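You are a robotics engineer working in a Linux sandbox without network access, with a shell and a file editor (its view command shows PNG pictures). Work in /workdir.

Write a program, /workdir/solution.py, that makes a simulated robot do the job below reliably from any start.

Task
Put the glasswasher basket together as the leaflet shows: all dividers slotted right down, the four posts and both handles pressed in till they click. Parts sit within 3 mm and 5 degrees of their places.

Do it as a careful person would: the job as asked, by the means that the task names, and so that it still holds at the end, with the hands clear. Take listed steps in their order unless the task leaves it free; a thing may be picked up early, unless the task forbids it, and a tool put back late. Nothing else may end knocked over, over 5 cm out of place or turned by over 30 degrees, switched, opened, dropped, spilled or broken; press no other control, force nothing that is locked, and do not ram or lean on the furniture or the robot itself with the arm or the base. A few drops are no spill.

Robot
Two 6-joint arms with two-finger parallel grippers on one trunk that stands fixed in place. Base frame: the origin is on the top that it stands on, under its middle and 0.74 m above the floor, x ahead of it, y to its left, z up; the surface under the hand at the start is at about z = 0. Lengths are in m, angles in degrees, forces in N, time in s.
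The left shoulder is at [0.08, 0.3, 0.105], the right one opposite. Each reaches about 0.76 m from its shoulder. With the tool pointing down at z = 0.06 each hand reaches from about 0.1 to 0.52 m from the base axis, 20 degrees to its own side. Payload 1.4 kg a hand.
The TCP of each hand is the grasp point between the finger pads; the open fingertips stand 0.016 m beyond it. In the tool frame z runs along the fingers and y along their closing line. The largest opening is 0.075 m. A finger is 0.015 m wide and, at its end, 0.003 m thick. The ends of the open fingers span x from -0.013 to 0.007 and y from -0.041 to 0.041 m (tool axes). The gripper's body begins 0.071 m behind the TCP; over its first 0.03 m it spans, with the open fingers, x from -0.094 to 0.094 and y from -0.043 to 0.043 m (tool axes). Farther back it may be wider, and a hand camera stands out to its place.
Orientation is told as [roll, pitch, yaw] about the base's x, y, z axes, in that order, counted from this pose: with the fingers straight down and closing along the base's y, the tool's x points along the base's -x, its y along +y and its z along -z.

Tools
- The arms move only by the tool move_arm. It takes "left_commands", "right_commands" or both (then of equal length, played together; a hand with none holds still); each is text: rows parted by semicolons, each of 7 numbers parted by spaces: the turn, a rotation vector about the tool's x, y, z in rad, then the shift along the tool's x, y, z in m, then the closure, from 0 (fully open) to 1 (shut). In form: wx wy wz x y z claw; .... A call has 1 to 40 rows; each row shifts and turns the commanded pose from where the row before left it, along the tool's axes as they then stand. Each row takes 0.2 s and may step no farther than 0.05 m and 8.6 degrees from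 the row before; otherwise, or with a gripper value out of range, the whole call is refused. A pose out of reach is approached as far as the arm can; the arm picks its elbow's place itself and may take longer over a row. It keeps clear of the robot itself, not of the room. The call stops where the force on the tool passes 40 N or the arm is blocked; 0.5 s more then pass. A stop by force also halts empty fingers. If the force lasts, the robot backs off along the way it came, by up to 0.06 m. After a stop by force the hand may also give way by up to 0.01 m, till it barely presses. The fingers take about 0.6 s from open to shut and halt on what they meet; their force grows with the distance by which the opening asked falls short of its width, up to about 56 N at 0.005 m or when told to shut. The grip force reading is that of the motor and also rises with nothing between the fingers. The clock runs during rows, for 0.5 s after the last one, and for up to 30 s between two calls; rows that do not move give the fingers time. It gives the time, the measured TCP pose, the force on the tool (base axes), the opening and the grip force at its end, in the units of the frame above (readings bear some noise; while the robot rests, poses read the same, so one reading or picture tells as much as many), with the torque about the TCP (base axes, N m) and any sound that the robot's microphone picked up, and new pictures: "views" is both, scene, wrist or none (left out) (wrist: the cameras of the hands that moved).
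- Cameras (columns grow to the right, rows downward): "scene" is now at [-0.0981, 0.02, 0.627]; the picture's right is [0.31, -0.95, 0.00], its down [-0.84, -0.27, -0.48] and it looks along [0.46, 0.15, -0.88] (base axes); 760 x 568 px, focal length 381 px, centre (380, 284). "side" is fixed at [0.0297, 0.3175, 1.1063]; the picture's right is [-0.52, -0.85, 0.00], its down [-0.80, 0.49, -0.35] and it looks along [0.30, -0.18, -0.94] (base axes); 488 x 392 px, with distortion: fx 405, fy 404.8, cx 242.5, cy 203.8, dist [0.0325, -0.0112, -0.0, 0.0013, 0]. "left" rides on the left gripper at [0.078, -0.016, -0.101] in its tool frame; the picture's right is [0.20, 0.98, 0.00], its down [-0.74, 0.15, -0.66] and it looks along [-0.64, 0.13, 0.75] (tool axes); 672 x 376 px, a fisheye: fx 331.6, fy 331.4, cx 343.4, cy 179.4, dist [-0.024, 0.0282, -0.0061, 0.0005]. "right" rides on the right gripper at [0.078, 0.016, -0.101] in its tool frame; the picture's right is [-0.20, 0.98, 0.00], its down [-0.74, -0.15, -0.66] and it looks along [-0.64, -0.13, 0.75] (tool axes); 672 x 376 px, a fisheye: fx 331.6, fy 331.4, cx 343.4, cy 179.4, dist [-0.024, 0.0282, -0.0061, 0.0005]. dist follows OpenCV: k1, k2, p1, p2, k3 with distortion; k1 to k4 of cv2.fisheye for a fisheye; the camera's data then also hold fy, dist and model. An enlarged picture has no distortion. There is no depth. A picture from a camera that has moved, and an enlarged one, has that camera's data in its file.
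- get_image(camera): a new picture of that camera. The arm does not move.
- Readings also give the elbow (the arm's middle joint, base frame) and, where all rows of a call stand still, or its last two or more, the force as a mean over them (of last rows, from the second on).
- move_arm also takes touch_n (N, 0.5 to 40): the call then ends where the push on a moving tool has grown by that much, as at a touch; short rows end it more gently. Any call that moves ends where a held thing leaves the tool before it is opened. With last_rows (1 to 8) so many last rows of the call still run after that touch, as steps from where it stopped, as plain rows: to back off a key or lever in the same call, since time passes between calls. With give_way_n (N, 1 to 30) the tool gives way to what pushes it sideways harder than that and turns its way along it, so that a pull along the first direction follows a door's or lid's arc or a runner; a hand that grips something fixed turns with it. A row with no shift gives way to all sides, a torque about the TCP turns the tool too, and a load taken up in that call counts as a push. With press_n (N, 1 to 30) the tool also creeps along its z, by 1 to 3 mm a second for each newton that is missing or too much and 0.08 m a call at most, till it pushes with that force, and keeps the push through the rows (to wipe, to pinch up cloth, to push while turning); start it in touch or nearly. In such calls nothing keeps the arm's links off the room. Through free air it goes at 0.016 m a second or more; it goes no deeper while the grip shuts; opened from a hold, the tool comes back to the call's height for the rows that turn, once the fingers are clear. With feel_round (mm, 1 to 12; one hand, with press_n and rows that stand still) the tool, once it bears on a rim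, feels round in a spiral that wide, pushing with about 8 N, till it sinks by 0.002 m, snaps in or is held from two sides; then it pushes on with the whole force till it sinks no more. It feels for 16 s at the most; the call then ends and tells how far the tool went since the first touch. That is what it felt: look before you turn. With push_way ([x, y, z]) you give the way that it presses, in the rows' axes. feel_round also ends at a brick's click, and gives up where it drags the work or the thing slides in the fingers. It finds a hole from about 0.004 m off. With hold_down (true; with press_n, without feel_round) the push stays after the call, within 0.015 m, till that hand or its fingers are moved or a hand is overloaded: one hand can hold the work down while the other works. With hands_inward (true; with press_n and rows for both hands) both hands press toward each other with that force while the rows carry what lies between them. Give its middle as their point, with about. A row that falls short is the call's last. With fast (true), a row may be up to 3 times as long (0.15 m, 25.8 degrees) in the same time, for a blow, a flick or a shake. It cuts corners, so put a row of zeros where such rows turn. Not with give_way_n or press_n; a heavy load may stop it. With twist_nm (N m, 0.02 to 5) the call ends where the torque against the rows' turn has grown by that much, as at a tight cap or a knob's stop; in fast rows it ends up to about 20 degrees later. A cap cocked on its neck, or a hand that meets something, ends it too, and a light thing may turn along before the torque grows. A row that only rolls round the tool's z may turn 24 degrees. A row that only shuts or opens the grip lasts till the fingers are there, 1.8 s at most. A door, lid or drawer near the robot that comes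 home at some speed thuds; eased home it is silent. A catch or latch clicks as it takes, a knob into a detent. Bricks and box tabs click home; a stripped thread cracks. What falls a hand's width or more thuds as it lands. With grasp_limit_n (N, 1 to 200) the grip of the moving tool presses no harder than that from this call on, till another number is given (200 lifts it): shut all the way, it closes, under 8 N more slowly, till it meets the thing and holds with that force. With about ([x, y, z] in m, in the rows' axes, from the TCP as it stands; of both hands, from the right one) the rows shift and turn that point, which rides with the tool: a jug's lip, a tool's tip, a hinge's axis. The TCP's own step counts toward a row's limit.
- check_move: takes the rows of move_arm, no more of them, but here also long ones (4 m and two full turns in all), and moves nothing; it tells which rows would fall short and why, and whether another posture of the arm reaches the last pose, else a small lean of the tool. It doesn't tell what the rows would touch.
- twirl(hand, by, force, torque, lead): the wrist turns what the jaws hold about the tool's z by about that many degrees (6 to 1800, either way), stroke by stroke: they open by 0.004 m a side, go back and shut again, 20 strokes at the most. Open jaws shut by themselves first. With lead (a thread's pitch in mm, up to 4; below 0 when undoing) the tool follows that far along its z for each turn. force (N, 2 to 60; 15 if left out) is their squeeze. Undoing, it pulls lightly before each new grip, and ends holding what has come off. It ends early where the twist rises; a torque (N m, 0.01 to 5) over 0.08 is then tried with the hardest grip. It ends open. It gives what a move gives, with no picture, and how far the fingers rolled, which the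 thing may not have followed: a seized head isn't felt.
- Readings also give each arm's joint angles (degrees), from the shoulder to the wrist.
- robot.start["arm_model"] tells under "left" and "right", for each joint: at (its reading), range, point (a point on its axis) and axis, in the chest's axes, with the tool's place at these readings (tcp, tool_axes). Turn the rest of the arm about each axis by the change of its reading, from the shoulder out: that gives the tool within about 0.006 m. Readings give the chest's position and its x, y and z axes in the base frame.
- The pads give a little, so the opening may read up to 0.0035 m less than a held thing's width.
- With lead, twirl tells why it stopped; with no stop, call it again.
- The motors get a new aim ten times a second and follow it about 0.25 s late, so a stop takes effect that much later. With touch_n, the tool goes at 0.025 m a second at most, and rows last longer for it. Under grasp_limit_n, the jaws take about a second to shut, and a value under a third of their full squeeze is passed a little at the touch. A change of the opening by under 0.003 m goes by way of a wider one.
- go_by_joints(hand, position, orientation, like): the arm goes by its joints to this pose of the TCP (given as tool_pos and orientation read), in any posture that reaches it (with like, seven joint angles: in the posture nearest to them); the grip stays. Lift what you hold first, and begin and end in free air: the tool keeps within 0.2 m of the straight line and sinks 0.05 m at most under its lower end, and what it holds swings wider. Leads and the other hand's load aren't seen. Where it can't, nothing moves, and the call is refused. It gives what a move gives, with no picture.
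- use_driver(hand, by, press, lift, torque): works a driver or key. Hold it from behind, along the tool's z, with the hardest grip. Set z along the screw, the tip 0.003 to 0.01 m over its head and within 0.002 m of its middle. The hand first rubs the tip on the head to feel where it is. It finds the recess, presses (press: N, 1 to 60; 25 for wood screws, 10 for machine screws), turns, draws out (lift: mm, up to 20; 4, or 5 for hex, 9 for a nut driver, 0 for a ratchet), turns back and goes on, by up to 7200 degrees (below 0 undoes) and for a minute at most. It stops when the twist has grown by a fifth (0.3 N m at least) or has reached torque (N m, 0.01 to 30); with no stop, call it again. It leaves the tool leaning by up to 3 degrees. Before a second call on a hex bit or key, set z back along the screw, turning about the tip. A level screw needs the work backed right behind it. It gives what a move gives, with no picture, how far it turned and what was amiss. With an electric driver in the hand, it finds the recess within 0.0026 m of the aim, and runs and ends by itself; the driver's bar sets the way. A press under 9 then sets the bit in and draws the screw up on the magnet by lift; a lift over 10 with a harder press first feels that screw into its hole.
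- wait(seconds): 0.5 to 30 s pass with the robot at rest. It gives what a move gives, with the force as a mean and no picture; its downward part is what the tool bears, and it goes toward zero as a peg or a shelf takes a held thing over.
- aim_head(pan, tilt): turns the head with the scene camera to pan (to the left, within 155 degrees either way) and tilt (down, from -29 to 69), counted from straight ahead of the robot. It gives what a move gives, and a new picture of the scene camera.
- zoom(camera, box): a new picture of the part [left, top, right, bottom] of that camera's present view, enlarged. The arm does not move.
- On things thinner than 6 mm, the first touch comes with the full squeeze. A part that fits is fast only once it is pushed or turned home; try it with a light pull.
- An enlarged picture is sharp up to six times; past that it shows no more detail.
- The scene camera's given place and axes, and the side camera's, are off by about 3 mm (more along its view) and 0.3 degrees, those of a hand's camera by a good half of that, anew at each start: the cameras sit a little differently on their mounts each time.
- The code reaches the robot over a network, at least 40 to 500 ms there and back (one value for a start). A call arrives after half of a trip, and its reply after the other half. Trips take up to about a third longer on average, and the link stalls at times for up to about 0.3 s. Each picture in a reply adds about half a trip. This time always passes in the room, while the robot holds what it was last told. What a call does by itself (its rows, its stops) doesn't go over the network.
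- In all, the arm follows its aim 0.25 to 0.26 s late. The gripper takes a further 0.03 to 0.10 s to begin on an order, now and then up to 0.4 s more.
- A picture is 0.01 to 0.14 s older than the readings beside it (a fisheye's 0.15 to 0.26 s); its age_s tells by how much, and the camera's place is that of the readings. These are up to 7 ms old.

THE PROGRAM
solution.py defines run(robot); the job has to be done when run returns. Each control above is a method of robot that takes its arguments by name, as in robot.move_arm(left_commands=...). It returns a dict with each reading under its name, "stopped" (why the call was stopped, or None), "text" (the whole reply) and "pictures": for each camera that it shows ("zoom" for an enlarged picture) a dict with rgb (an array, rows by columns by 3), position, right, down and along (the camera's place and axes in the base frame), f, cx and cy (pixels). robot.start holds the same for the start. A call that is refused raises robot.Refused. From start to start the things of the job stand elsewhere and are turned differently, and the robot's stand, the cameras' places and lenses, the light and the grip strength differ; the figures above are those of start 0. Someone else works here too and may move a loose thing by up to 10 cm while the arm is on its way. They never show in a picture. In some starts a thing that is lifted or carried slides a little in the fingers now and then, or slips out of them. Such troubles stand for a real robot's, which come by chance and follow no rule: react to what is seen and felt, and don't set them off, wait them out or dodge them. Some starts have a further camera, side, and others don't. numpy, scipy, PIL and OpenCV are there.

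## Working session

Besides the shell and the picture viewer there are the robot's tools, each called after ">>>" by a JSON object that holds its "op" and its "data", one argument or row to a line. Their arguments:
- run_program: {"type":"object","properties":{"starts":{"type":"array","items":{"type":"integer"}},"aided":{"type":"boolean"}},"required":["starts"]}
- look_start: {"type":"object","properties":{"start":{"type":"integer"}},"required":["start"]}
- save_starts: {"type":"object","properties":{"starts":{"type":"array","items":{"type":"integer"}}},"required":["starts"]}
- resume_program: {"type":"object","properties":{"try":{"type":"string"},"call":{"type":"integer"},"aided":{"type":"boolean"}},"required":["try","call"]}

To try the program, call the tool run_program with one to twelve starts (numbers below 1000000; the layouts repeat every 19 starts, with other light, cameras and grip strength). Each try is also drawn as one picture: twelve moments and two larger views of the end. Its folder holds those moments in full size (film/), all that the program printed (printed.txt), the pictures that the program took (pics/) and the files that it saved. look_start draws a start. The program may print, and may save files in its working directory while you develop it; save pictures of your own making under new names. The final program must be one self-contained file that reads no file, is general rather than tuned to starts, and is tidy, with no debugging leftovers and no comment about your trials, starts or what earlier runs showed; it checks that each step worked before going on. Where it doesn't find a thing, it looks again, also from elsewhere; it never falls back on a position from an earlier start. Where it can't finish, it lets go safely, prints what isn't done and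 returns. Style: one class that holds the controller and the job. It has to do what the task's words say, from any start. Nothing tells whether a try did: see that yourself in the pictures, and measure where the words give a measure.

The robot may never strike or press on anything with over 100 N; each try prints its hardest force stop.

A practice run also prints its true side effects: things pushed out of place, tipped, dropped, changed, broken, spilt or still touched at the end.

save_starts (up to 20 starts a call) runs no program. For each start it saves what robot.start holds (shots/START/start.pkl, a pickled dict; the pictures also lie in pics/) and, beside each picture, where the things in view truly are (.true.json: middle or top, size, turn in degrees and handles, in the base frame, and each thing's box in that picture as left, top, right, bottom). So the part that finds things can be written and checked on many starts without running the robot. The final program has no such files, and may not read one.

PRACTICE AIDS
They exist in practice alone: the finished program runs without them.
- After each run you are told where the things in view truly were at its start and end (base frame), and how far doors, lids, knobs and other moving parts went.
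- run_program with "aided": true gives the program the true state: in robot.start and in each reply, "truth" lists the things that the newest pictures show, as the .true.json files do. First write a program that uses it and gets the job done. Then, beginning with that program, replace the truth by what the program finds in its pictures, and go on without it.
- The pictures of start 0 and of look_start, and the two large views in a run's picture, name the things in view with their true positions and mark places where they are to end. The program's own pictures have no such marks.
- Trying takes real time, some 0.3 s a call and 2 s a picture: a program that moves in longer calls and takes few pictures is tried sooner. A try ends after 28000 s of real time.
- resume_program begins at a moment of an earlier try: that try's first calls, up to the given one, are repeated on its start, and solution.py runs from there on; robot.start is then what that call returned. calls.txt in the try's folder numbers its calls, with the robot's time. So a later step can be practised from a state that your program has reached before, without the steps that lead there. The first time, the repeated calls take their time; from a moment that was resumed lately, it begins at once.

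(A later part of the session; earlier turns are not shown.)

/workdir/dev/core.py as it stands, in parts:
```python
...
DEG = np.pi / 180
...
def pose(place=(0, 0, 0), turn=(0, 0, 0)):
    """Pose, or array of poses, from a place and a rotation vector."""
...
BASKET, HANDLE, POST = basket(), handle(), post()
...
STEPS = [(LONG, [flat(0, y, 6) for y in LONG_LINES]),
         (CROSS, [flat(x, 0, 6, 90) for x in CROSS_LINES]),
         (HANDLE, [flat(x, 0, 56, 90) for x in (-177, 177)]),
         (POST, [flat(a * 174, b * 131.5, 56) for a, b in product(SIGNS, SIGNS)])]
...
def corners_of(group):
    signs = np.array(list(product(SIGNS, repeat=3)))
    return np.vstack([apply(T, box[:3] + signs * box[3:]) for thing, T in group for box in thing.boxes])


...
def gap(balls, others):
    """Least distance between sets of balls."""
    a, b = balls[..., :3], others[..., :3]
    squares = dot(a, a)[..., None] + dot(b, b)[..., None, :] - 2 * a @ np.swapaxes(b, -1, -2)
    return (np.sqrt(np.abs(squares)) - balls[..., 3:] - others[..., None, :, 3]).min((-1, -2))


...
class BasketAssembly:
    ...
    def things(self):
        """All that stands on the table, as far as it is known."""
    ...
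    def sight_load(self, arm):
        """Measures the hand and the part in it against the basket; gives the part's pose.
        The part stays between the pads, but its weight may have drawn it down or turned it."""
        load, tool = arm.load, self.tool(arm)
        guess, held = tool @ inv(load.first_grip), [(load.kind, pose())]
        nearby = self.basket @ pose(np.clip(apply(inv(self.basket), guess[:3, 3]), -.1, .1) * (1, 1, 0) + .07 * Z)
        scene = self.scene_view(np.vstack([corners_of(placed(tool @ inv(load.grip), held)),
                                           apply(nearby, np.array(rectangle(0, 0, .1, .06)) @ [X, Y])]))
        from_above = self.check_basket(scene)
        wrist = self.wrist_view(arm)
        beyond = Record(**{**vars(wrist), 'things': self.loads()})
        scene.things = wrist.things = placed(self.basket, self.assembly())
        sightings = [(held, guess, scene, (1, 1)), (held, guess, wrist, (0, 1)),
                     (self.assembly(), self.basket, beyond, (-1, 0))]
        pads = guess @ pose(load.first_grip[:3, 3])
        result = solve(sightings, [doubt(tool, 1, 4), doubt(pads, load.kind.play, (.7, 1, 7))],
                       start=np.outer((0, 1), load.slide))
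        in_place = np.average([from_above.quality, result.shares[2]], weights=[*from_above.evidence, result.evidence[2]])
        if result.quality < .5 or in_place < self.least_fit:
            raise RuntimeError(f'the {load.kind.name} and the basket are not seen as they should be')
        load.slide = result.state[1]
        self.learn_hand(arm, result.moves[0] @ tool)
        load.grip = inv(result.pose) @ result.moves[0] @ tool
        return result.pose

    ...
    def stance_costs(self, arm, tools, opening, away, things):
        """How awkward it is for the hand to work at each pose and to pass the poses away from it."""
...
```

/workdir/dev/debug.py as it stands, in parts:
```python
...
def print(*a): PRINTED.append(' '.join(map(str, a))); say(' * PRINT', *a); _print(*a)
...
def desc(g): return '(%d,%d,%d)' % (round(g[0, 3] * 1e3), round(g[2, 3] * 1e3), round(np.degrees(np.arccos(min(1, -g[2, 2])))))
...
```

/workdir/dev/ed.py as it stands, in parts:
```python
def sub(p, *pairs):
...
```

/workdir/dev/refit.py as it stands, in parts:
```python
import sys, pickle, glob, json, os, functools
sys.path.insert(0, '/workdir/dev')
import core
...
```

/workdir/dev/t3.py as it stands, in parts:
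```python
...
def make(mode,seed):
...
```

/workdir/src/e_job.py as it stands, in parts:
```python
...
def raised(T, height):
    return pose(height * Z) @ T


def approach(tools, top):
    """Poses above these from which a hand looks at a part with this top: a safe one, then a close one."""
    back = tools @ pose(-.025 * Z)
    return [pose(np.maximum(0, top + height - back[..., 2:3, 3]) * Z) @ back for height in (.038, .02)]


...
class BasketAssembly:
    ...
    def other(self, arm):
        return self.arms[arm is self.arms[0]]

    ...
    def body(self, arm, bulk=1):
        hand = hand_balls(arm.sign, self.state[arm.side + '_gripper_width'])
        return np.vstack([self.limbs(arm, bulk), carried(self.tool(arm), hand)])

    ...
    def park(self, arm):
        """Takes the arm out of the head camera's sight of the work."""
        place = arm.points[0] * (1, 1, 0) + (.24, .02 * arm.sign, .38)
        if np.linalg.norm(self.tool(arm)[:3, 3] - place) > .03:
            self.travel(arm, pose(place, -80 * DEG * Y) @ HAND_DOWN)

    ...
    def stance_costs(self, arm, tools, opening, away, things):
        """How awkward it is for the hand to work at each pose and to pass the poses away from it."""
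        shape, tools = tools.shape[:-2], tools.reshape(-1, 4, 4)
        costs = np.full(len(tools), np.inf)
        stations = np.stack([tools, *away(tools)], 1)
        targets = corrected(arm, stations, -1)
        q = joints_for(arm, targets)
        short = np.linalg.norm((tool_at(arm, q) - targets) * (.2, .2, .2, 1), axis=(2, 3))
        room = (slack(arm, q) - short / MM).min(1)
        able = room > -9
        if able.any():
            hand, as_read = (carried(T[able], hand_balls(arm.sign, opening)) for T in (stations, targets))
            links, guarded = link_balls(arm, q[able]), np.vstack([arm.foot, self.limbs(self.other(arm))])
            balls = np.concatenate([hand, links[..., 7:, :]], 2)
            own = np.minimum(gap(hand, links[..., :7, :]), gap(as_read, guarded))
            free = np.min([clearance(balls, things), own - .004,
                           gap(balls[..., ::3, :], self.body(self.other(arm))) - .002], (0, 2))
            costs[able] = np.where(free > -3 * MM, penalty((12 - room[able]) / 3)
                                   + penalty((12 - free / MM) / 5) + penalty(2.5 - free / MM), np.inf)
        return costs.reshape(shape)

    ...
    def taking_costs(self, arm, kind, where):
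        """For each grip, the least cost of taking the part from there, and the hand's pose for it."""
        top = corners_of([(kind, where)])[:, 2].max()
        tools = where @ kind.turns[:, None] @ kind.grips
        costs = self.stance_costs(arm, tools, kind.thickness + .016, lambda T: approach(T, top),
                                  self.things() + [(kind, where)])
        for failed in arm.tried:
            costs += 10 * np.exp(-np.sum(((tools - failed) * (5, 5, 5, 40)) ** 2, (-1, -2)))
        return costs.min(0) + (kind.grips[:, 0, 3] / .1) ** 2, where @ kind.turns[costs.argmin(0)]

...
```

View /workdir/runs/027_start3816/film.png

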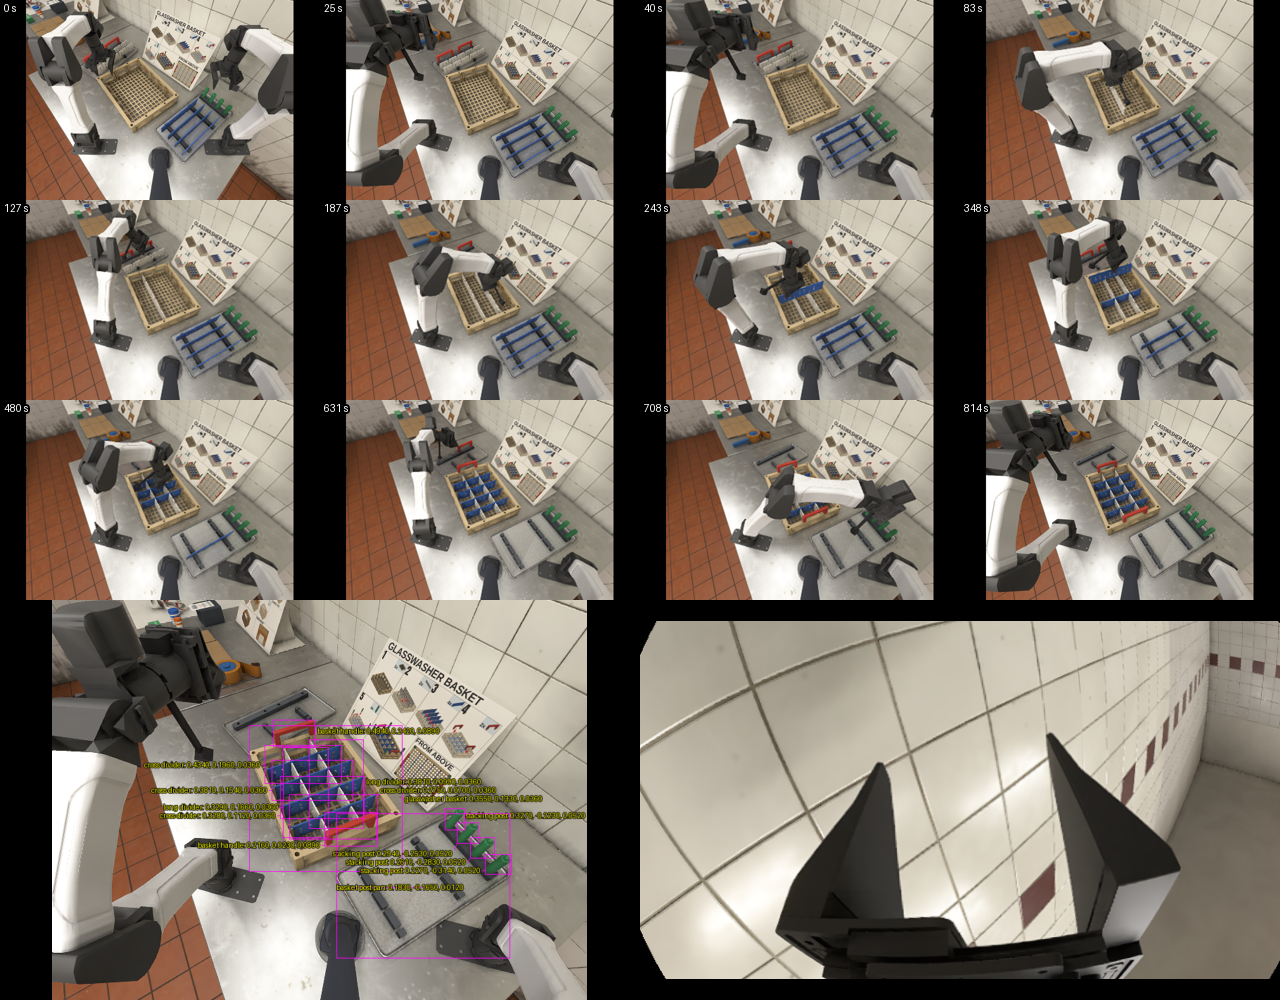

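```bash
cd /workdir && rm -rf src_019 && cp -r src src_019 && python - <<'E'
import sys; sys.path.insert(0,'/workdir/dev')
from ed import sub
sub('src/e_job.py', "gap(balls[..., ::3, :], self.body(self.other(arm))) - .002]", "gap(balls, self.body(self.other(arm))) - .004]",
 "(.24, .02 * arm.sign, .38)", "(.24, .02 * arm.sign, .46)",
 "lambda T: approach(T, top),\n", "lambda T: [*approach(T, top), raised(T, .04)],\n")
sub('dev/t2.py', "(.24, .02 * arm.sign, .38)", "(.24, .02 * arm.sign, .46)")
E
./build.sh debug; cd dev; time OMP_NUM_THREADS=1 python t3.py 16 0 12 v
```

```text
0 16 B(0.35,0.13,-142) H(0.65,0.35) P(0.18,-0.17) ['handl l(-66,68,65) 20.7']
1 16 B(0.35,0.13,-142) H(0.65,0.35) P(0.18,-0.17) ['handl l(-66,68,65) 17.9']
2 16 B(0.35,0.13,-142) H(0.65,0.35) P(0.18,-0.17) ['handl l(-66,68,65) 34.7']
3 16 B(0.35,0.13,-142) H(0.65,0.35) P(0.18,-0.17) ['long  l(-55,53,40) 32.4', 'handl FAIL1']
4 16 B(0.35,0.13,-142) H(0.65,0.35) P(0.18,-0.17) ['handl l(-66,68,65) 18.6']
5 16 B(0.35,0.13,-142) H(0.65,0.35) P(0.18,-0.17) ['long  l(-55,53,40) 20.4', 'cross l(-65,53,20) 31.7', 'handl l(-66,68,65) 25.9']
6 16 B(0.35,0.13,-142) H(0.65,0.35) P(0.18,-0.17) []
7 16 B(0.35,0.13,-142) H(0.65,0.35) P(0.18,-0.17) ['handl l(-66,68,65) 23.5']
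8 16 B(0.35,0.13,-142) H(0.65,0.35) P(0.18,-0.17) ['long  l(-55,53,40) 21.6', 'handl l(-66,68,65) 46.2']
9 16 B(0.35,0.13,-142) H(0.65,0.35) P(0.18,-0.17) []
10 16 B(0.35,0.13,-142) H(0.65,0.35) P(0.18,-0.17) ['handl l(-66,68,65) 23.5']
11 16 B(0.35,0.13,-142) H(0.65,0.35) P(0.18,-0.17) []
failed 1 of 12
real	1m42.692s
user	3m3.268s
sys	0m17.306s
```

```bash
cd /workdir && grep -n "Setback\|fit 16[0-9]\|fit 17[0-9]" runs/027_start3800/log.txt | cut -c1-220; cat dev/refit.py; cat src/c_vision.py
```

```text
440: * PRINT Setback: the handle has slipped out
564:   fit 160 post q=0.93 [0.93] [89] [ 0.4 -0.  -0.  -0.2 -0.1  0.3] cpu 0.01
569:   fit 161 basket q=0.73 [0.73] [386] [ 0.   0.7 -0.3  1.9 -0.2 -1.1] cpu 0.55
573:   fit 162 basket q=0.74 [0.74] [354] [ 0.1  0.1  0.   0.  -0.1  0. ] cpu 0.68
580:   fit 163 basket q=0.76 [0.76] [194] [ 0.1 -0.   0.2  0.4 -0.7 -0.2] cpu 0.07
585:   fit 164 basket q=0.95 [0.95] [1241] [-0.1 -0.1  0.  -0.  -0.2 -0.6] cpu 0.09
587:   fit 165 basket q=0.97 [0.97] [495] [-0.1 -0.2  0.  -0.3  0.3 -0.3] cpu 0.07
588:   fit 166 post q=0.68 [0.78 0.49 0.81] [32, 89, 363] [ 1.4 -0.4 -0.9 -0.9 -4.7  4.3] [ 0.  -1.1  0.   0.2  0.8  1.7] cpu 0.67
591:   fit 167 basket q=0.94 [0.94] [453] [-0.2 -0.2  0.   0.  -0.1 -0.2] cpu 0.08
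592:   fit 168 post q=0.58 [0.65 0.37 0.78] [14, 63, 336] [ 0.2  0.1 -0.3  0.3  0.1  0.6] [-0.7 -0.4 -0.   1.9  1.4  0.4] cpu 0.63
596:   fit 169 basket q=0.93 [0.93] [429] [-0.2 -0.2  0.   0.  -0.1 -0.3] cpu 0.08
597:   fit 170 post q=0.49 [0.5  0.25 0.72] [11, 53, 320] [-0.1  0.  -0.1  0.6 -0.5 -0.2] [-0.4 -0.5  0.   1.7  1.4  0.3] cpu 0.57
598: * PRINT Setback: the post and the basket are not seen as they should be
606:   fit 171 basket q=0.94 [0.94] [1261] [-0.1 -0.1 -0.   0.2 -0.1 -0.6] cpu 0.09
609:   fit 172 basket q=0.95 [0.95] [1220] [-0.1 -0.1  0.   0.   0.  -0.6] cpu 0.08
611:   fit 173 basket q=0.93 [0.93] [467] [-0.1 -0.2  0.  -0.4  0.4 -0.1] cpu 0.07
612:   fit 174 post q=0.72 [0.88 0.48 0.82] [48, 94, 280] [-0.2  0.1 -0.2  0.  -0.7 -0.1] [-0.1 -0.2 -0.   1.6  0.9  0.6] cpu 0.59
615:   fit 175 basket q=0.92 [0.92] [411] [-0.1 -0.2  0.   0.   0.   0.1] cpu 0.07
616:   fit 176 post q=0.63 [0.85 0.43 0.75] [19, 88, 247] [ 0.1  0.1  0.   0.4 -0.4  0.2] [-0.  -0.2  0.   1.5  1.   0.5] cpu 0.61
620:   fit 177 basket q=0.93 [0.93] [400] [-0.1 -0.2  0.  -0.  -0.   0.1] cpu 0.06
621:   fit 178 post q=0.57 [0.55 0.42 0.73] [14, 83, 236] [-0.  -0.  -0.  -0.2  0.1 -0.3] [-0.1 -0.4 -0.   1.5  1.  -0. ] cpu 0.57
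625:   fit 179 basket q=0.94 [0.94] [395] [-0.1 -0.2 -0.   0.  -0.  -0. ] cpu 0.06
768: * PRINT Setback: the post has slipped out
import sys, pickle, glob, json, os, functools
sys.path.insert(0, '/workdir/dev')
import core
from core import *
np.set_printoptions(precision=2, suppress=True, linewidth=200)
@functools.lru_cache(None)
def picmap(run):
    calls = [l.split() for l in open('/workdir/runs/%s/calls.txt' % run)]
    pics = sorted((f for f in glob.glob('/workdir/runs/%s/pics/*.png' % run) if not os.path.basename(f).startswith('000')), key=lambda f: int(os.path.basename(f).split('_')[0]))
    ns = [int(c[0]) for c in calls if c[-1] in ('zoom', 'aim_head', 'get_image')]
    return dict(zip(ns[::-1], pics[::-1]))
SHAPES = [BASKET, LONG, CROSS, HANDLE, POST] + [k for r in RACKS for k, _ in r]
def image(run, call, gain): return cv2.GaussianBlur(cv2.imread(picmap(run)[call])[:, :, ::-1].astype(np.float32) * gain, (0, 0), .8)
def load(run, n):
    d = Record(**pickle.load(open('/workdir/runs/%s/fits/%03d.pkl' % (run, n), 'rb'))); G = lambda g: [(SHAPES[i], T) for i, T in g]
    d.doubts = [Record(**x) for x in d.doubts]
    d.sightings = [(G(g), T, Record(**{**v, 'things': G(v['things']), 'image': image(run, v['call'], v['gain'])}), n) for g, T, v, n in d.sightings]
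    return d
def overlay(view, m, T, scale=1.5):
    im = cv2.resize(np.uint8(np.clip(view.image[:, :, ::-1], 0, 255)), None, fx=scale, fy=scale, interpolation=cv2.INTER_CUBIC)
    for u, f, e in zip(project(view, apply(T, m.points))[0], m.found, m.error):
        if np.abs(u).max() < 5000:
            cv2.circle(im, tuple(int(a) for a in ((u + .5) * scale - .5) * 16), 18, (0, 255, 0) if f and abs(e) < 1 else (0, 255, 255) if f else (255, 0, 255), -1, cv2.LINE_AA, 4)
    return im
if __name__ == '__main__':
    rows = []
    for a in sys.argv[1:]:
        if '_' in a: run = a; continue
        d = load(run, int(a)); r = solve(d.sightings, d.doubts, d.enough, d.tries, d.start); print(a, r.quality, d.quality, r.shares)
        rows += [overlay(s[2], m, T, 1) for s, m, T in zip(d.sightings, r.matches, r.places)]
    rows = [cv2.copyMakeBorder(cv2.resize(x, None, fx=672 / x.shape[1], fy=672 / x.shape[1]), 0, 700, 0, 2, 0)[:520] for x in rows]
    k = min(3, len(rows)); rows += [0 * rows[0]] * (-len(rows) % k)
    cv2.imwrite('/tmp/m.png', np.vstack([np.hstack(rows[i:i + k]) for i in range(0, len(rows), k)]))


# ---------------------------------------------------------------- pictures
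# A group is a list of (shape, pose) that move as one.  A view is an undistorted picture with
# its camera, and with the things (a group) and balls that may hide something in it.

def camera_pose(picture):
    return frame(picture['position'], [picture['right'], picture['down'], picture['along']])


def white_balance(rgb):
    """Channel gains that make the commonest near-grey tone grey."""
    pixels = rgb[::4, ::4].reshape(-1, 3).astype(float)
    pixels = pixels[(pixels.min(1) > 50) & (pixels.max(1) < 245)]
    tones = pixels / pixels.mean(1, keepdims=True)
    grey = np.ones(3)
    for share in (60, 40, 30):
        off = np.linalg.norm(tones - grey, axis=1)
        grey = np.median(tones[off <= np.percentile(off, share)], axis=0)
    return np.float32(1 / grey)


def tint(rgb, colour):
    """How well pixels show a colour; from about 1 up they do."""
    r, g, b = np.moveaxis(rgb, -1, 0)
    light = (r + g + b) / 3 + 12
    if colour == 'beige':
        redness = (r - g) / light
        return np.minimum(((r + g) / 2 - b) / light / .12,
                          np.minimum(redness / .06 + 1.6, (.36 - redness) / .1))
    if colour == 'white':
        return np.minimum(2 - np.ptp(rgb, axis=-1) / light / .14, light / 100)
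    if colour == 'dark':
        return np.minimum(2 - light / 130, 2 - np.ptp(rgb, axis=-1) / light / .3)
    if colour == 'red':
        return (r - np.maximum(g, b)) / light / .5
    if colour == 'green':
        return (g - np.maximum(r, b)) / light / .18
    return (b - np.maximum(r, g)) / light / .2


def project(view, points):
    local = apply(inv(view.pose), points)
    return local[..., :2] / np.maximum(local[..., 2:], MM) * view.focal + view.centre, local


def placed(T, group):
    return [(thing, T @ local) for thing, local in group]


def corners_of(group):
    signs = np.array(list(product(SIGNS, repeat=3)))
    return np.vstack([apply(T, box[:3] + signs * box[3:]) for thing, T in group for box in thing.boxes])


def hidden(points, eye, things=(), balls=()):
    """Which points have a thing or a ball between them and the eye."""
    result = np.zeros(len(points), bool)
    for thing, T in things:
        start = apply(inv(T), points)
        ray = (apply(inv(T), eye) - start + 1e-12)[:, None]
        low, high = ((thing.boxes[:, :3] + side * thing.boxes[:, 3:] - start[:, None]) / ray
                     for side in SIGNS)
        enter, leave = np.minimum(low, high).max(2), np.maximum(low, high).min(2)
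        result |= (np.maximum(enter, 0) < np.minimum(leave, 1)).any(1)
    if len(balls):
        middles, reach = balls[:, :3] - eye, np.linalg.norm(points - eye, axis=1)
        depth = unit(points - eye) @ middles.T
        near = dot(middles, middles) - depth ** 2 < balls[:, 3] ** 2
        result |= (near & (depth > .04) & (depth < reach[:, None])).any(1)
    return result


def outline(thing, eye):
    """Place, direction and outward side of the edges that bound a thing as seen from the eye."""
    edges = thing.edges
    sight = unit(eye - edges[:, :3])
    a, b = dot(sight, edges[:, 6:9]), dot(sight, edges[:, 9:12])
    if thing is BASKET:
        edges = edges[(b > .15) & ~hidden(edges[:, :3], eye, [(thing, pose())])]
        return edges[:, :3], edges[:, 3:6], edges[:, 6:9]
    edges, sight, a, b = (values[a * b < 0] for values in (edges, sight, a, b))
    out = unit(np.abs(b)[:, None] * edges[:, 6:9] + np.abs(a)[:, None] * edges[:, 9:12])
    points = edges[:, :3] + edges[:, 12:] * out
    steps = np.outer(SIGNS, np.geomspace(.8, 130, 26)).reshape(-1, 1)
    rays = (points / MM + (.6 + .45 * edges[:, 12:] / MM) * out)[:, None] + steps * sight[:, None]
    free = ~np.any([inside(rays).any(1) for inside in thing.inside], axis=0)
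    return points[free], edges[free, 3:6], out[free]


def visible_edges(group, T, view):
    """The outlines that a view may show of a group at T, in the group's own frame.  The telling
    ones, by which a fit is judged, are those that are surely in sight."""
    eye, rows = view.pose[:3, 3], []
    cores = view.balls - np.maximum(view.balls - .01, 0) * (0, 0, 0, .4)
    for index, (thing, local) in enumerate(group):
        points, direction, out = outline(thing, apply(inv(T @ local), eye))
        others = view.things + placed(T, group[:index] + group[index + 1:])
        places = apply(T @ local, points)
        free = ~hidden(places, eye, others, cores)
        telling = (places[:, 2] > (.05 if thing is BASKET else .01)) & ~hidden(places, eye, balls=view.balls)
        rows.append(np.c_[apply(local, points), direction @ local[:3, :3].T, out @ local[:3, :3].T,
                          np.full(len(points), index), telling][free])
    return np.vstack(rows)


def match_edges(group, edges, T, view, width):
    """Looks across each edge, up to width away, for the border of its thing's colour."""
    pixels, local = project(view, apply(T, edges[:, :3]))
    tangent, outward = (project(view, apply(T, edges[:, :3] + 1e-4 * edges[:, i:i + 3]))[0] - pixels
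                        for i in (3, 6))
    tangent = unit(tangent)
    normal = tangent[:, ::-1] * (-1, 1)
    spread = dot(outward, normal)
    limit = np.array(view.image.shape[1::-1]) - 4
    seen = (local[:, 2] > .02) & ((pixels > 3) & (pixels < limit)).all(1) & (np.abs(spread) > .04)
    normal = (normal * np.sign(spread)[:, None])[seen]
    edges, pixels, tangent = edges[seen], pixels[seen], tangent[seen]
    reach = np.clip(width * view.focal / local[seen, 2], 2, 24)
    match = Record(points=edges[:, :3], normal=normal, pixels=pixels, reach=reach,
                   owner=edges[:, 9].astype(int), telling=edges[:, 10] > 0, found=reach < 0)
    if not len(edges):
        return match
    offsets = np.arange(-2 * int(reach.max()) - 5, 2 * int(reach.max()) + 6) / 2
    across = pixels[:, None] + offsets[:, None] * normal[:, None]
    profile = sum(cv2.remap(view.image, np.float32(across + step * tangent[:, None]), None,
                            cv2.INTER_CUBIC, borderMode=cv2.BORDER_REPLICATE) for step in (-.7, .7)) / 2
    change = profile[:, 4:-2] - profile[:, 2:-4]
    slope = np.sqrt(np.einsum('ijk,ijk->ij', change, change))
    offsets = offsets[3:-3]
    peak = (slope > np.roll(slope, 1, 1)) & (slope >= np.roll(slope, -1, 1)) & (slope > 4)
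    peak &= np.abs(offsets) <= reach[:, None]
    peak[:, [0, -1]] = False
    row, column = np.nonzero(peak)
    inside, outside = profile[row, column], profile[row, column + 6]
    merit = np.sqrt(np.minimum(slope[row, column], 40)) * np.exp(-(offsets[column] / reach[row]) ** 2)
    for index, (thing, _) in enumerate(group):
        own = match.owner[row] == index
        within = tint(inside[own], thing.colour)
        if thing is BASKET:
            merit[own] *= (within > .7) & ((inside[own] - outside[own]) @ (.5, .5, -1) > 0)
        else:
            merit[own] *= (within > .8) * np.where(tint(outside[own], thing.colour) < .8 * within, 1, .25)
    score = np.zeros_like(slope)
    score[row, column] = merit
    best = np.maximum(score.argmax(1), 1)
    a, b, c = (slope[np.arange(len(best)), best + i] for i in (-1, 0, 1))
    offset = offsets[best] + np.clip((a - c) / np.minimum(a - 2 * b + c, -1e-6), -1, 1) / 4
    match.pixels, match.found = pixels + offset[:, None] * normal, score.max(1) > 0
    return match


def doubt(axes, turn, shift):
    """How far something may be turned (degrees) and shifted (mm) in the frame axes."""
    return Record(axes=axes, sigma=np.r_[np.ones(3) * turn * DEG, np.ones(3) * shift * MM])


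def moved(sightings, doubts, state):
    """The move for each doubt, and the pose that each sighting's group then has."""
    moves = [d.axes @ pose(state[..., i, 3:], state[..., i, :3]) @ inv(d.axes) for i, d in enumerate(doubts)]
    return moves, [reduce(np.matmul, [*map(np.linalg.matrix_power, moves, senses), guess])
                   for _, guess, _, senses in sightings]


def refine(sightings, doubts, state):
    """Finds the moves, one for each doubt, that lay the edges of the sightings on those seen.

    A sighting is a group, its guessed pose, a view, and for each doubt whether it moves the
    group (1), the camera (-1) or neither against the other (0).
    """
    weight = np.diag(np.hstack([d.sigma for d in doubts]) ** -2.)
    moves, places = moved(sightings, doubts, state)
    for width in (8, 5, 3, 1.5, 1):
        if width in (8, 1.5):
            edges = [visible_edges(group, T, view) for (group, _, view, _), T in zip(sightings, places)]
        matches = [match_edges(group, e, T, view, width * MM)
                   for (group, _, view, _), e, T in zip(sightings, edges, places)]
        for _ in range(3):
            matrix, vector = weight.copy(), weight @ state.ravel()
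            for (_, _, view, senses), m, T in zip(sightings, matches, places):
                points = apply(T, m.points)
                pixels, local = project(view, points)
                depth = np.maximum(local[:, 2:], MM)
                m.error = dot(pixels - m.pixels, m.normal)
                pull = np.c_[m.normal, -dot(m.normal, local[:, :2] / depth)] * view.focal / depth
                pull = pull @ view.pose[:3, :3].T
                slopes = np.hstack([sense * values @ d.axes[:3, :3] for sense, d in zip(senses, doubts)
                                    for values in (np.cross(points - d.axes[:3, 3], pull), pull)])
                trust = m.found / (1 + (4 * m.error / m.reach) ** 2) / np.maximum(1, m.reach / 3) ** 2
                matrix += slopes.T @ (slopes * trust[:, None])
                vector += slopes.T @ (trust * m.error)
            state = state - np.linalg.solve(matrix, vector).reshape(-1, 6)
            moves, places = moved(sightings, doubts, state)
    for m in matches:
        m.hit = m.found & (np.abs(m.error) < .4 * m.reach + .2)
    hits, seen = np.array([((m.hit & m.telling).sum(), m.telling.sum()) for m in matches]).T
    shares, evidence = hits / np.maximum(seen, 20), np.minimum(seen, 50) + 1
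    quality = np.average(shares, weights=evidence)
    return Record(moves=moves, pose=places[0], places=places, state=state, matches=matches, shares=shares,
                  evidence=evidence, quality=quality, merit=quality - .003 * np.sum(state.ravel() ** 2 @ weight))


def beginnings(sightings, doubts):
    """Of many random moves, those that lay the shapes best on their colours."""
    probes = []
    for group, guess, view, _ in sightings:
        edges = visible_edges(group, guess, view)
        pixels, local = project(view, apply(guess, edges[:, :3]))
        size = np.array(view.image.shape[1::-1])
        edges = edges[(np.abs(pixels / size - .5) < .6).all(1) & (local[:, 2] > .02) & (edges[:, 10] > 0)]
        small = cv2.resize(view.image, None, fx=.25, fy=.25, interpolation=cv2.INTER_AREA)
        masks = []
        for thing, _ in group:
            mask = np.clip(tint(small, thing.colour), 0, 1)
            if thing is BASKET:
                mask *= small.mean(2) / (np.percentile(mask * small.mean(2), 97) + 1)
            masks.append(cv2.GaussianBlur(mask, (0, 0), 1.5))
        probes.append((edges[::len(edges) // 120 + 1], np.array(masks), view))
    random, sigma = np.random.default_rng(0), np.array([d.sigma for d in doubts])
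    best = np.zeros((80, len(doubts), 6))
    for spread in (1, .4, .25, .15):
        states = np.repeat(best, 25, 0) + spread * random.normal(size=(2000, len(doubts), 6))
        score = -.002 * (states ** 2).sum((1, 2))
        for (edges, masks, view), T in zip(probes, moved(sightings, doubts, states * sigma)[1]):
            for side in SIGNS:
                pixels = project(view, apply(T, edges[:, :3] + side * .005 * edges[:, 6:9]))[0] / 4
                column, row = np.moveaxis(np.clip(pixels, 0, np.array(masks.shape[:0:-1]) - 1).astype(int), -1, 0)
                score -= side * masks[edges[:, 9].astype(int), row, column].sum(1) / max(len(edges), 20)
        best = states[np.argsort(-score)[:len(best)]]
    chosen = []
    for state in best:
        if all(np.abs(state - other).max() > .6 for other in chosen):
            chosen.append(state)
    return chosen * sigma


def solve(sightings, doubts, enough=.75, tries=4, start=0):
    """The best of several refinements."""
    best = refine(sightings, doubts, np.zeros((len(doubts), 6)) + start)
    if best.quality < enough:
        for state in beginnings(sightings, doubts)[:tries]:
            best = max(best, refine(sightings, doubts, state), key=lambda result: result.merit)
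            if best.quality >= enough:
                break
    return best


def fit(group, view, guess, turn, shift, **options):
    """The pose of a group near a guess."""
    return solve([(group, guess, view, [1])], [doubt(guess, turn, shift)], **options)


def search(group, view, count=4):
    """The likeliest poses on the table for a group, judged by where its colours show."""
    cell, border = .005, 45
    xs, ys = np.arange(-.3, 1.15, cell), np.arange(-1, 1.1, cell)
    ground = np.stack(np.meshgrid(xs, ys, [0], indexing='ij'), -1)[:, :, 0]
    covered = np.ones(view.image.shape[:2], np.float32)
    if view.things:
        hull = cv2.convexHull(np.int32(project(view, corners_of(view.things))[0]))
        cv2.fillConvexPoly(covered, hull, 0)
    light = view.image.mean(2) + 12
    darker = np.minimum(4 - 4 * light / cv2.blur(light, (25, 25)), tint(view.image, 'dark')) / 2
    layers, spots = {}, []
    for thing, local in group:
        for x, y, z in apply(local, thing.spots):
            key = thing.colour, round(z, 3)
            if key not in layers:
                mask = darker if thing.colour == 'dark' else 2 * tint(view.image, thing.colour) - 1
                mask = np.clip(mask, 0, 1) * covered
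                layer = cv2.remap(mask, np.float32(project(view, ground + z * Z)[0]), None, cv2.INTER_LINEAR)
                layers[key] = cv2.GaussianBlur(layer, (0, 0), .7) * (.1 if thing.colour == 'white' else 1)
            spots.append((layers[key], complex(x, y) / cell))
    peaks = []
    for yaw in np.arange(0, 360, 3) * DEG:
        score = np.zeros((len(xs) - 2 * border, len(ys) - 2 * border), np.float32)
        for layer, spot in spots:
            spot = spot * np.exp(1j * yaw) + border * (1 + 1j)
            score += layer[round(spot.real):, round(spot.imag):][:score.shape[0], :score.shape[1]]
        i, j = np.unravel_index(score.argmax(), score.shape)
        peaks.append((score[i, j], pose(ground[i + border, j + border], yaw * Z)))
    chosen = []
    for _, T in sorted(peaks, key=lambda peak: -peak[0]):
        if len(chosen) < count and all(np.abs(T - other).max() > .08 for other in chosen):
            chosen.append(T)
    return chosen
```

```bash
cd /workdir/dev && OMP_NUM_THREADS=1 python refit.py 027_start3800 166 170
```

```text
166 0.6826668326093761 0.6826668326093761 [0.78 0.49 0.81]
170 0.4853075347567031 0.4853075347567031 [0.5  0.25 0.72]
```

View /tmp/m.png

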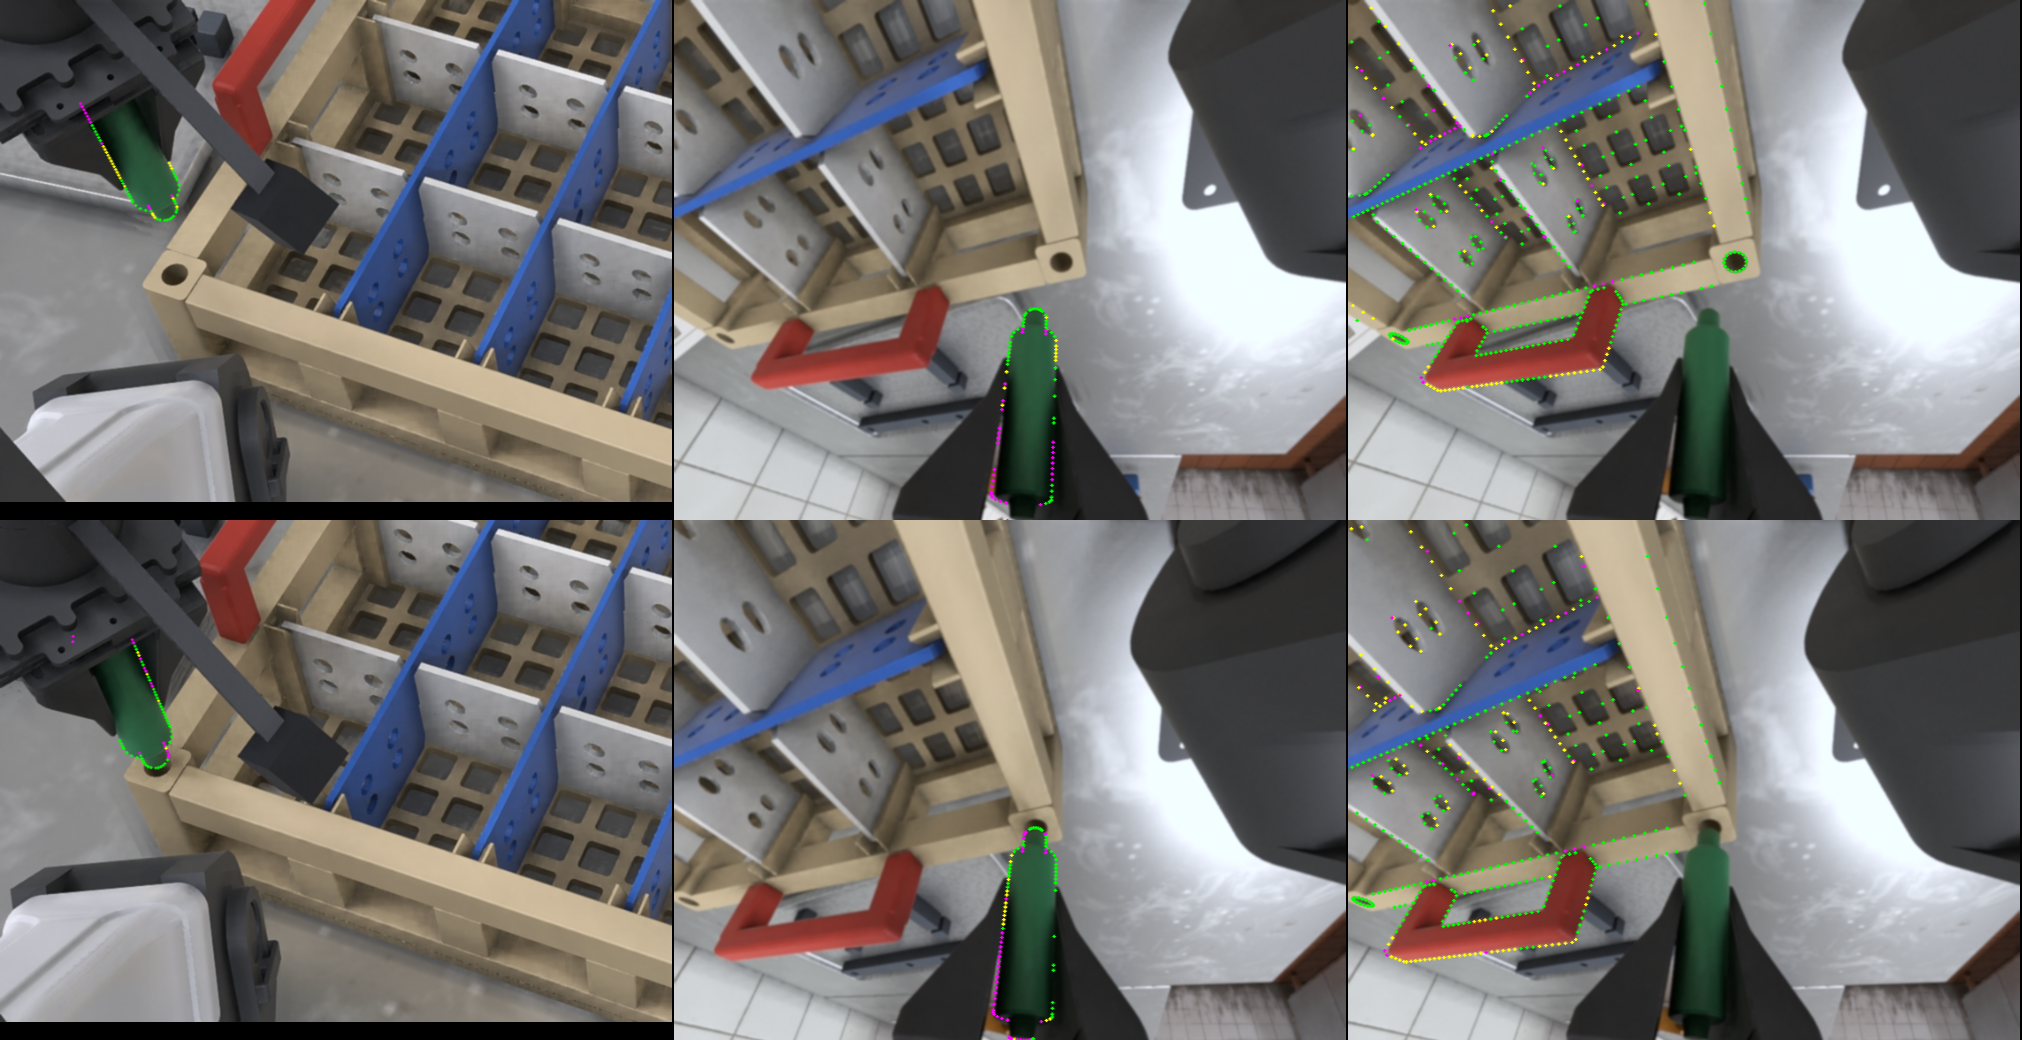

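```bash
cd /workdir && python - <<'E'
import sys; sys.path.insert(0,'/workdir/dev')
from ed import sub
sub('src/e_job.py', "if result.quality < .5 or in_place", "if result.quality < .42 or in_place")
E
./build.sh debug; cd dev; cat > g3.py <<'E'
from t3 import *
import core
for seed in (3,8,2):
    s,job=make('16',seed)
    print(seed,[ (np.round(a.twist/DEG,1),np.round(a.offset*1e3)) for a in job.arms][0])
    for kind,places in STEPS[:2]:
        job.seated+=[(kind,p) for p in places]
    pan=job.pans[0]; pan.parts=[(k,T) for k,T in pan.parts if k is HANDLE]
    for k,T in pan.parts:
        where=pan.pose@T; top = corners_of([(k, where)])[:, 2].max(); tools = where @ k.turns[:, None] @ k.grips
        for name,f in (('old',lambda T: approach(T,top)),('new',lambda T:[*approach(T,top),raised(T,.04)]),('.03',lambda T:[*approach(T,top),raised(T,.03)]),('none',lambda T:[T])):
            c=job.stance_costs(job.arms[0],tools,k.thickness+.016,f,job.things()+[(k,where)]).min(0)
            print('  ',where[:3,3],name,'%.1f'%c.min(),desc(k.grips[c.argmin()]),np.isfinite(c).sum())
E
OMP_NUM_THREADS=1 python g3.py; cat ../src/b_shapes.py
```

```text
3 (array([ 3.5, -4.3,  0.7]), array([-2., -2., -1.]))
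   [0.617 0.443 0.006] old 0.6 (-48,63,63) 44
   [0.617 0.443 0.006] new 0.6 (-48,63,63) 39
   [0.617 0.443 0.006] .03 0.6 (-48,63,63) 41
   [0.617 0.443 0.006] none 0.6 (-48,63,63) 50
   [0.753 0.341 0.006] old inf (-56,63,0) 0
   [0.753 0.341 0.006] new inf (-56,63,0) 0
   [0.753 0.341 0.006] .03 inf (-56,63,0) 0
   [0.753 0.341 0.006] none inf (-56,63,0) 0
8 (array([-3. , -2.3, -2.3]), array([-1., -9., -1.]))
   [0.617 0.443 0.006] old 0.6 (-48,63,63) 48
   [0.617 0.443 0.006] new 0.6 (-48,63,63) 46
   [0.617 0.443 0.006] .03 0.6 (-48,63,63) 47
   [0.617 0.443 0.006] none 0.6 (-24,63,57) 55
   [0.753 0.341 0.006] old inf (-56,63,0) 0
   [0.753 0.341 0.006] new inf (-56,63,0) 0
   [0.753 0.341 0.006] .03 inf (-56,63,0) 0
   [0.753 0.341 0.006] none inf (-56,63,0) 0
2 (array([ 0.3, -0.9, -0.7]), array([-10.,   7.,   5.]))
   [0.617 0.443 0.006] old 0.6 (-24,63,57) 55
   [0.617 0.443 0.006] new 0.6 (-24,63,57) 51
   [0.617 0.443 0.006] .03 0.6 (-24,63,57) 54
   [0.617 0.443 0.006] none 0.6 (-24,63,57) 59
   [0.753 0.341 0.006] old inf (-56,63,0) 0
   [0.753 0.341 0.006] new inf (-56,63,0) 0
   [0.753 0.341 0.006] .03 inf (-56,63,0) 0
   [0.753 0.341 0.006] none inf (-56,63,0) 0


# ---------------------------------------------------------------- shapes
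# An edge sample holds its place, its direction, the normals of the two faces that meet in it
# and the radius by which it is rounded.  A box holds its middle and its half sizes.

def along(corners, step):
    """Places and directions along an anticlockwise outline."""
    corners = np.array(corners, float)
    samples = []
    for a, b in zip(corners, np.roll(corners, -1, 0)):
        count = round(np.linalg.norm(b - a) / step)
        samples += [np.r_[a + (b - a) * (i + .5) / count, unit(b - a)] for i in range(count)]
    return np.array(samples)


def round_hole(x, y, radius, count):
    angle = (np.arange(count) + .5) * 2 * np.pi / count
    cos, sin = np.cos(angle), np.sin(angle)
    return np.c_[x + radius * cos, y + radius * sin, sin, -cos]


def rectangle(x, y, half_x, half_y):
    return [(x + a * half_x, y + b * half_y) for a, b in ((-1, -1), (1, -1), (1, 1), (-1, 1))]


def mirrored(half):
    return half + [(-x, z) for x, z in half[::-1]]


def plate(outline, holes, half, rounding=0):
    """Edges and inside test of an upright plate."""
    def lifted(flat_vectors):
        return flat_vectors[:, :1] * X + flat_vectors[:, 1:2] * Z

    samples = np.vstack([along(outline, 4)] + [round_hole(*hole, 8) for hole in holes])
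    places, ways = lifted(samples), lifted(samples[:, 2:])
    edges = [np.r_[place + side * (half - rounding) * Y - rounding * out, way, out, side * Y, rounding]
             for place, way, out in zip(places, ways, np.cross(Y, ways)) for side in SIGNS]
    corners = lifted(np.array(outline))
    normals = np.cross(Y, unit(np.roll(corners, -1, 0) - corners))
    edges += [np.r_[corner + y * Y - rounding * (a + b), Y, a, b, rounding]
              for corner, a, b in zip(corners, np.roll(normals, 1, 0), normals) if np.cross(b, a)[1] > 0
              for y in np.linspace(-half, half, int(half / 2) + 4)[1:-1]]
    mask = np.zeros((400, 1600), np.uint8)
    cv2.fillPoly(mask, [np.int32(np.array(outline) * 4 + (800, 40))], 1)
    for x, z, radius in holes:
        cv2.circle(mask, (int(x * 4 + 800), int(z * 4 + 40)), int(radius * 4), 0, -1)

    def inside(p):
        column = np.clip(p[..., 0] * 4 + 800.5, 0, 1599).astype(int)
        row = np.clip(p[..., 2] * 4 + 40.5, 0, 399).astype(int)
        return (mask[row, column] > 0) & (np.abs(p[..., 1]) < half)
    return np.array(edges), inside


def turned(profile, x=0):
    """Edges and inside test of an upright round thing; the profile lists (radius, height)."""
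    profile = np.array(profile, float)
    steps = np.diff(profile, axis=0)
    normals = unit(steps[:, ::-1] * (1, -1))
    edges = []
    for cos, sin, *_ in round_hole(0, 0, 1, 24):
        plane = np.array([(cos, sin, 0), Z])
        edges += [np.r_[x * X + corner @ plane, -sin, cos, 0, a @ plane, b @ plane, 0]
                  for corner, a, b in zip(profile[1:], normals, normals[1:])
                  if a[0] * b[1] > a[1] * b[0]]
    for (radius, low), (flare, height) in zip(profile, steps):
        if flare == 0:
            edges += [np.r_[x, 0, z, Z, a, np.cross(Z, a), radius]
                      for z in np.arange(low + 1, low + height, 2) for a in (X, Y, -X, -Y)]

    def inside(p):
        heights = profile[:, 1] + 1e-6 * np.arange(len(profile))
        return np.hypot(p[..., 0] - x, p[..., 1]) < np.interp(p[..., 2], heights, profile[:, 0])
    return np.array(edges), inside


def shape(name, colour, bodies, boxes, spots, **more):
    """Spots are places on the thing that show its colour."""
    edges = np.vstack([edges for edges, _ in bodies])
    edges[:, [0, 1, 2, 12]] *= MM
    return Record(name=name, colour=colour, edges=edges, boxes=np.array(boxes) * MM,
                  inside=[inside for _, inside in bodies if inside],
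                  spots=np.array(spots) * MM, **more)


def part(name, colour, bodies, boxes, spots, thickness, holds, turns, **more):
    """A part with its grips (poses of the hand on it), its symmetries and balls that fill it.
    Its ends are what has to find a channel or a hole, its entry is how far it goes down from
    there, and its play is how many degrees it may turn in the fingers about each axis."""
    grips = [flat(x, 0, z) @ pose(turn=-tilt * DEG * Y) @ HAND_DOWN for x, z, tilt in holds]
    balls = []
    for x, _, z, half_x, half_y, half_z in boxes:
        spread = [np.linspace(-1, 1, int(half / 12) + 2) * max(half - half_y, 0)
                  for half in (half_x, half_z)]
        balls += [(x + a, 0, z + b, half_y) for a, b in product(*spread)]
    return shape(name, colour, bodies, boxes, spots, thickness=thickness * MM,
                 grips=np.array(grips), balls=np.unique(balls, axis=0) * MM,
                 turns=np.array([flat(0, 0, 0, 360 * i / turns) for i in range(turns)]), **more)


def divider(name, colour, half, slots, slots_up, cells, holds):
    notch = [(-5.5, 0), (-2.4, 7), (-2.4, 30), (2.4, 30), (2.4, 7), (5.5, 0)]
    cuts = [(slot + x, z) for slot in slots for x, z in notch]
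    end = [(half - 2.7, 0), (half, 57), (half - 3, 60)]
    outline = end + [(x, 60 - z) for x, z in cuts[::-1]] if slots_up else cuts + end
    holes = [(cell + x, z, 5.5) for cell in cells for x in (-13, 13) for z in (22, 38)]
    spots = [(x, 0, z) for x in np.linspace(6 - half, half - 6, 5) for z in (12, 55)]
    return part(name, colour, [plate(mirrored(outline), holes, 2)], [(0, 0, 30, half, 2, 30)],
                spots, 4, product(holds, [53], range(0, 51, 5)), 2,
                pins=False, ends=np.outer(SIGNS, half * MM * X), entry=66 * MM, play=(.3, 3, .3))


def handle():
    outline = mirrored([(47.1, 52), (47.1, 16), (62.7, 16), (62.7, 66)])
    pin = [(0, 0), (3.2, 0), (4.3, 2), (4.3, 16), (0, 16)]
    bodies = [plate(outline, [], 6.8, 2.4)] + [turned(pin, side * 55) for side in SIGNS]
    boxes = [(0, 0, 59, 63, 7, 7)] + [(side * 55, 0, 33, 8, 7, 33) for side in SIGNS]
    spots = [(x, 0, z) for x in (-57, 57) for z in (35, 61)] + [(x, 0, 61) for x in (-20, 20)]
    holds = [*product(range(-56, 57, 8), [63], (0, 10, 20, 30, 40, 50, 57, 63)),
             *product((-60, -66), [68], (55, 60, 65, 68))]
    return part('handle', 'red', bodies, boxes, spots, 14, holds, 2,
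                pins=True, ends=np.outer(SIGNS, 55 * MM * X), entry=16 * MM, play=(1, 2, .3))


def post():
    profile = [(0, 0), (4, 0), (5.2, 2), (5.2, 16), (9.4, 16), (10, 16.6),
               (10, 84.5), (5, 85), (4, 92), (0, 92)]
    return part('post', 'green', [turned(profile)], [(0, 0, 46, 10, 10, 46)],
                [(0, 0, z) for z in (30, 55, 80)], 20,
                product([0], (46, 61, 76), range(10, 61, 10)), 24,
                pins=True, ends=np.zeros((1, 3)), entry=16 * MM, play=(1, .7, .3))


def rack(half_length, half_width, top, slots=()):
    """A dark bar in a pan, with slots or holes for the parts."""
    ends = [-half_length, *(slot + side * 2.6 for slot in slots for side in SIGNS), half_length]
    boxes = [((a + b) / 2, 0, top / 2 + 2, (b - a) / 2, half_width, top / 2 - 2)
             for a, b in zip(ends[::2], ends[1::2])]
    bodies = [plate(rectangle(x, z, half_x, half_z), [], half_y) for x, _, z, half_x, half_y, half_z in boxes]
    return shape('rack', 'dark', bodies, boxes, [(x, 0, top) for x in np.linspace(-.9, .9, 4) * half_length])


def basket():
    """The edges of the basket are those of the faces that look up."""
    outer, inner = along(rectangle(0, 0, 185.2, 142.5), 6), along(rectangle(0, 0, 169.1, 126.6), 6)
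    rim = np.vstack([outer, inner * (1, 1, -1, -1)])
    rim = rim[(np.abs(rim[:, 0]) < 158) | (np.abs(rim[:, 1]) < 116)]
    sockets = np.vstack([round_hole(a * x, b * y, radius, 16) for a, b in product(SIGNS, SIGNS)
                         for x, y, radius in ((174, 131.5, 5.5), (177, 55, 4.6))])
    floor = np.vstack([along(rectangle((i - 7) * 22.53, (j - 5.5) * 21.08, 7.87, 7.37), 15)
                       for i, j in product(range(15), range(12))]) * (1, 1, -1, -1)
    edges = [(x, y, z, dx, dy, 0, dy, -dx, 0, 0, 0, 1, 0)
             for samples, z in ((rim, 71.7), (sockets, 72), (floor, 6)) for x, y, dx, dy in samples]
    boxes = []
    for side in SIGNS:
        boxes += [(0, side * 134.5, 36, 184.5, 7.5, 35), (side * 177, 0, 36, 7.5, 142, 35)]
        boxes += [(x, side * 122, 38, 7, 5, 32) for x in CROSS_LINES]
        boxes += [(side * 164, y, 38, 5, 7, 32) for y in LONG_LINES]
    spots = [(x, y, z) for x, y, *_ in along(rectangle(0, 0, 178, 136), 45) for z in (10, 72)]
    return shape('basket', 'beige', [(np.array(edges), None)], boxes, spots)


LONG_LINES, CROSS_LINES = (-42.2, 42.2), (-101.4, -33.8, 33.8, 101.4)
BASKET, HANDLE, POST = basket(), handle(), post()
LONG = divider('long divider', 'white', 167, CROSS_LINES[2:], True, (-134.2, -67.6, 0, 67.6, 134.2),
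               (-125, -80, -55, -15, 0, 15, 55, 80, 125))
CROSS = divider('cross divider', 'blue', 123, LONG_LINES[1:], False, (-83.5, 0, 83.5),
                (-85, -65, -18, -9, 0, 9, 18, 65, 85))

# The leaflet's steps, each with the places of its parts in the basket.
STEPS = [(LONG, [flat(0, y, 6) for y in LONG_LINES]),
         (CROSS, [flat(x, 0, 6, 90) for x in CROSS_LINES]),
         (HANDLE, [flat(x, 0, 56, 90) for x in (-177, 177)]),
         (POST, [flat(a * 174, b * 131.5, 56) for a, b in product(SIGNS, SIGNS)])]

# The racks of the two pans, and how they hold the parts.
ROW = (-67.5, -22.5, 22.5, 67.5)
RACKS = [[(rack(160, 12, 22), flat(0, 55))]
         + [(rack(40.5, 7.8, 24, (-25, 25)), flat(x, -40, 0, 90)) for x in (-70, 70)],
         [(rack(85, 13.7, 22), flat(140, 0, 0, 90))]
         + [(rack(83.3, 8, 23.5, ROW), flat(x, 0, 0, 90)) for x in (-125, 40)]]
STOCKS = [[(LONG, flat(0, y, 4)) for y in (-65, -15)] + [(HANDLE, flat(x, 55, 6)) for x in (-85, 85)],
          [(CROSS, flat(-43, y, 4)) for y in ROW] + [(POST, flat(140, y, 6)) for y in ROW]]
PAN = Record(boxes=np.array([(0, 0, 2, 185, 100, 2)] + [(0, side * 96, 12, 185, 4, 12) for side in SIGNS]
                            + [(side * 181, 0, 12, 4, 100, 12) for side in SIGNS]) * MM)
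```

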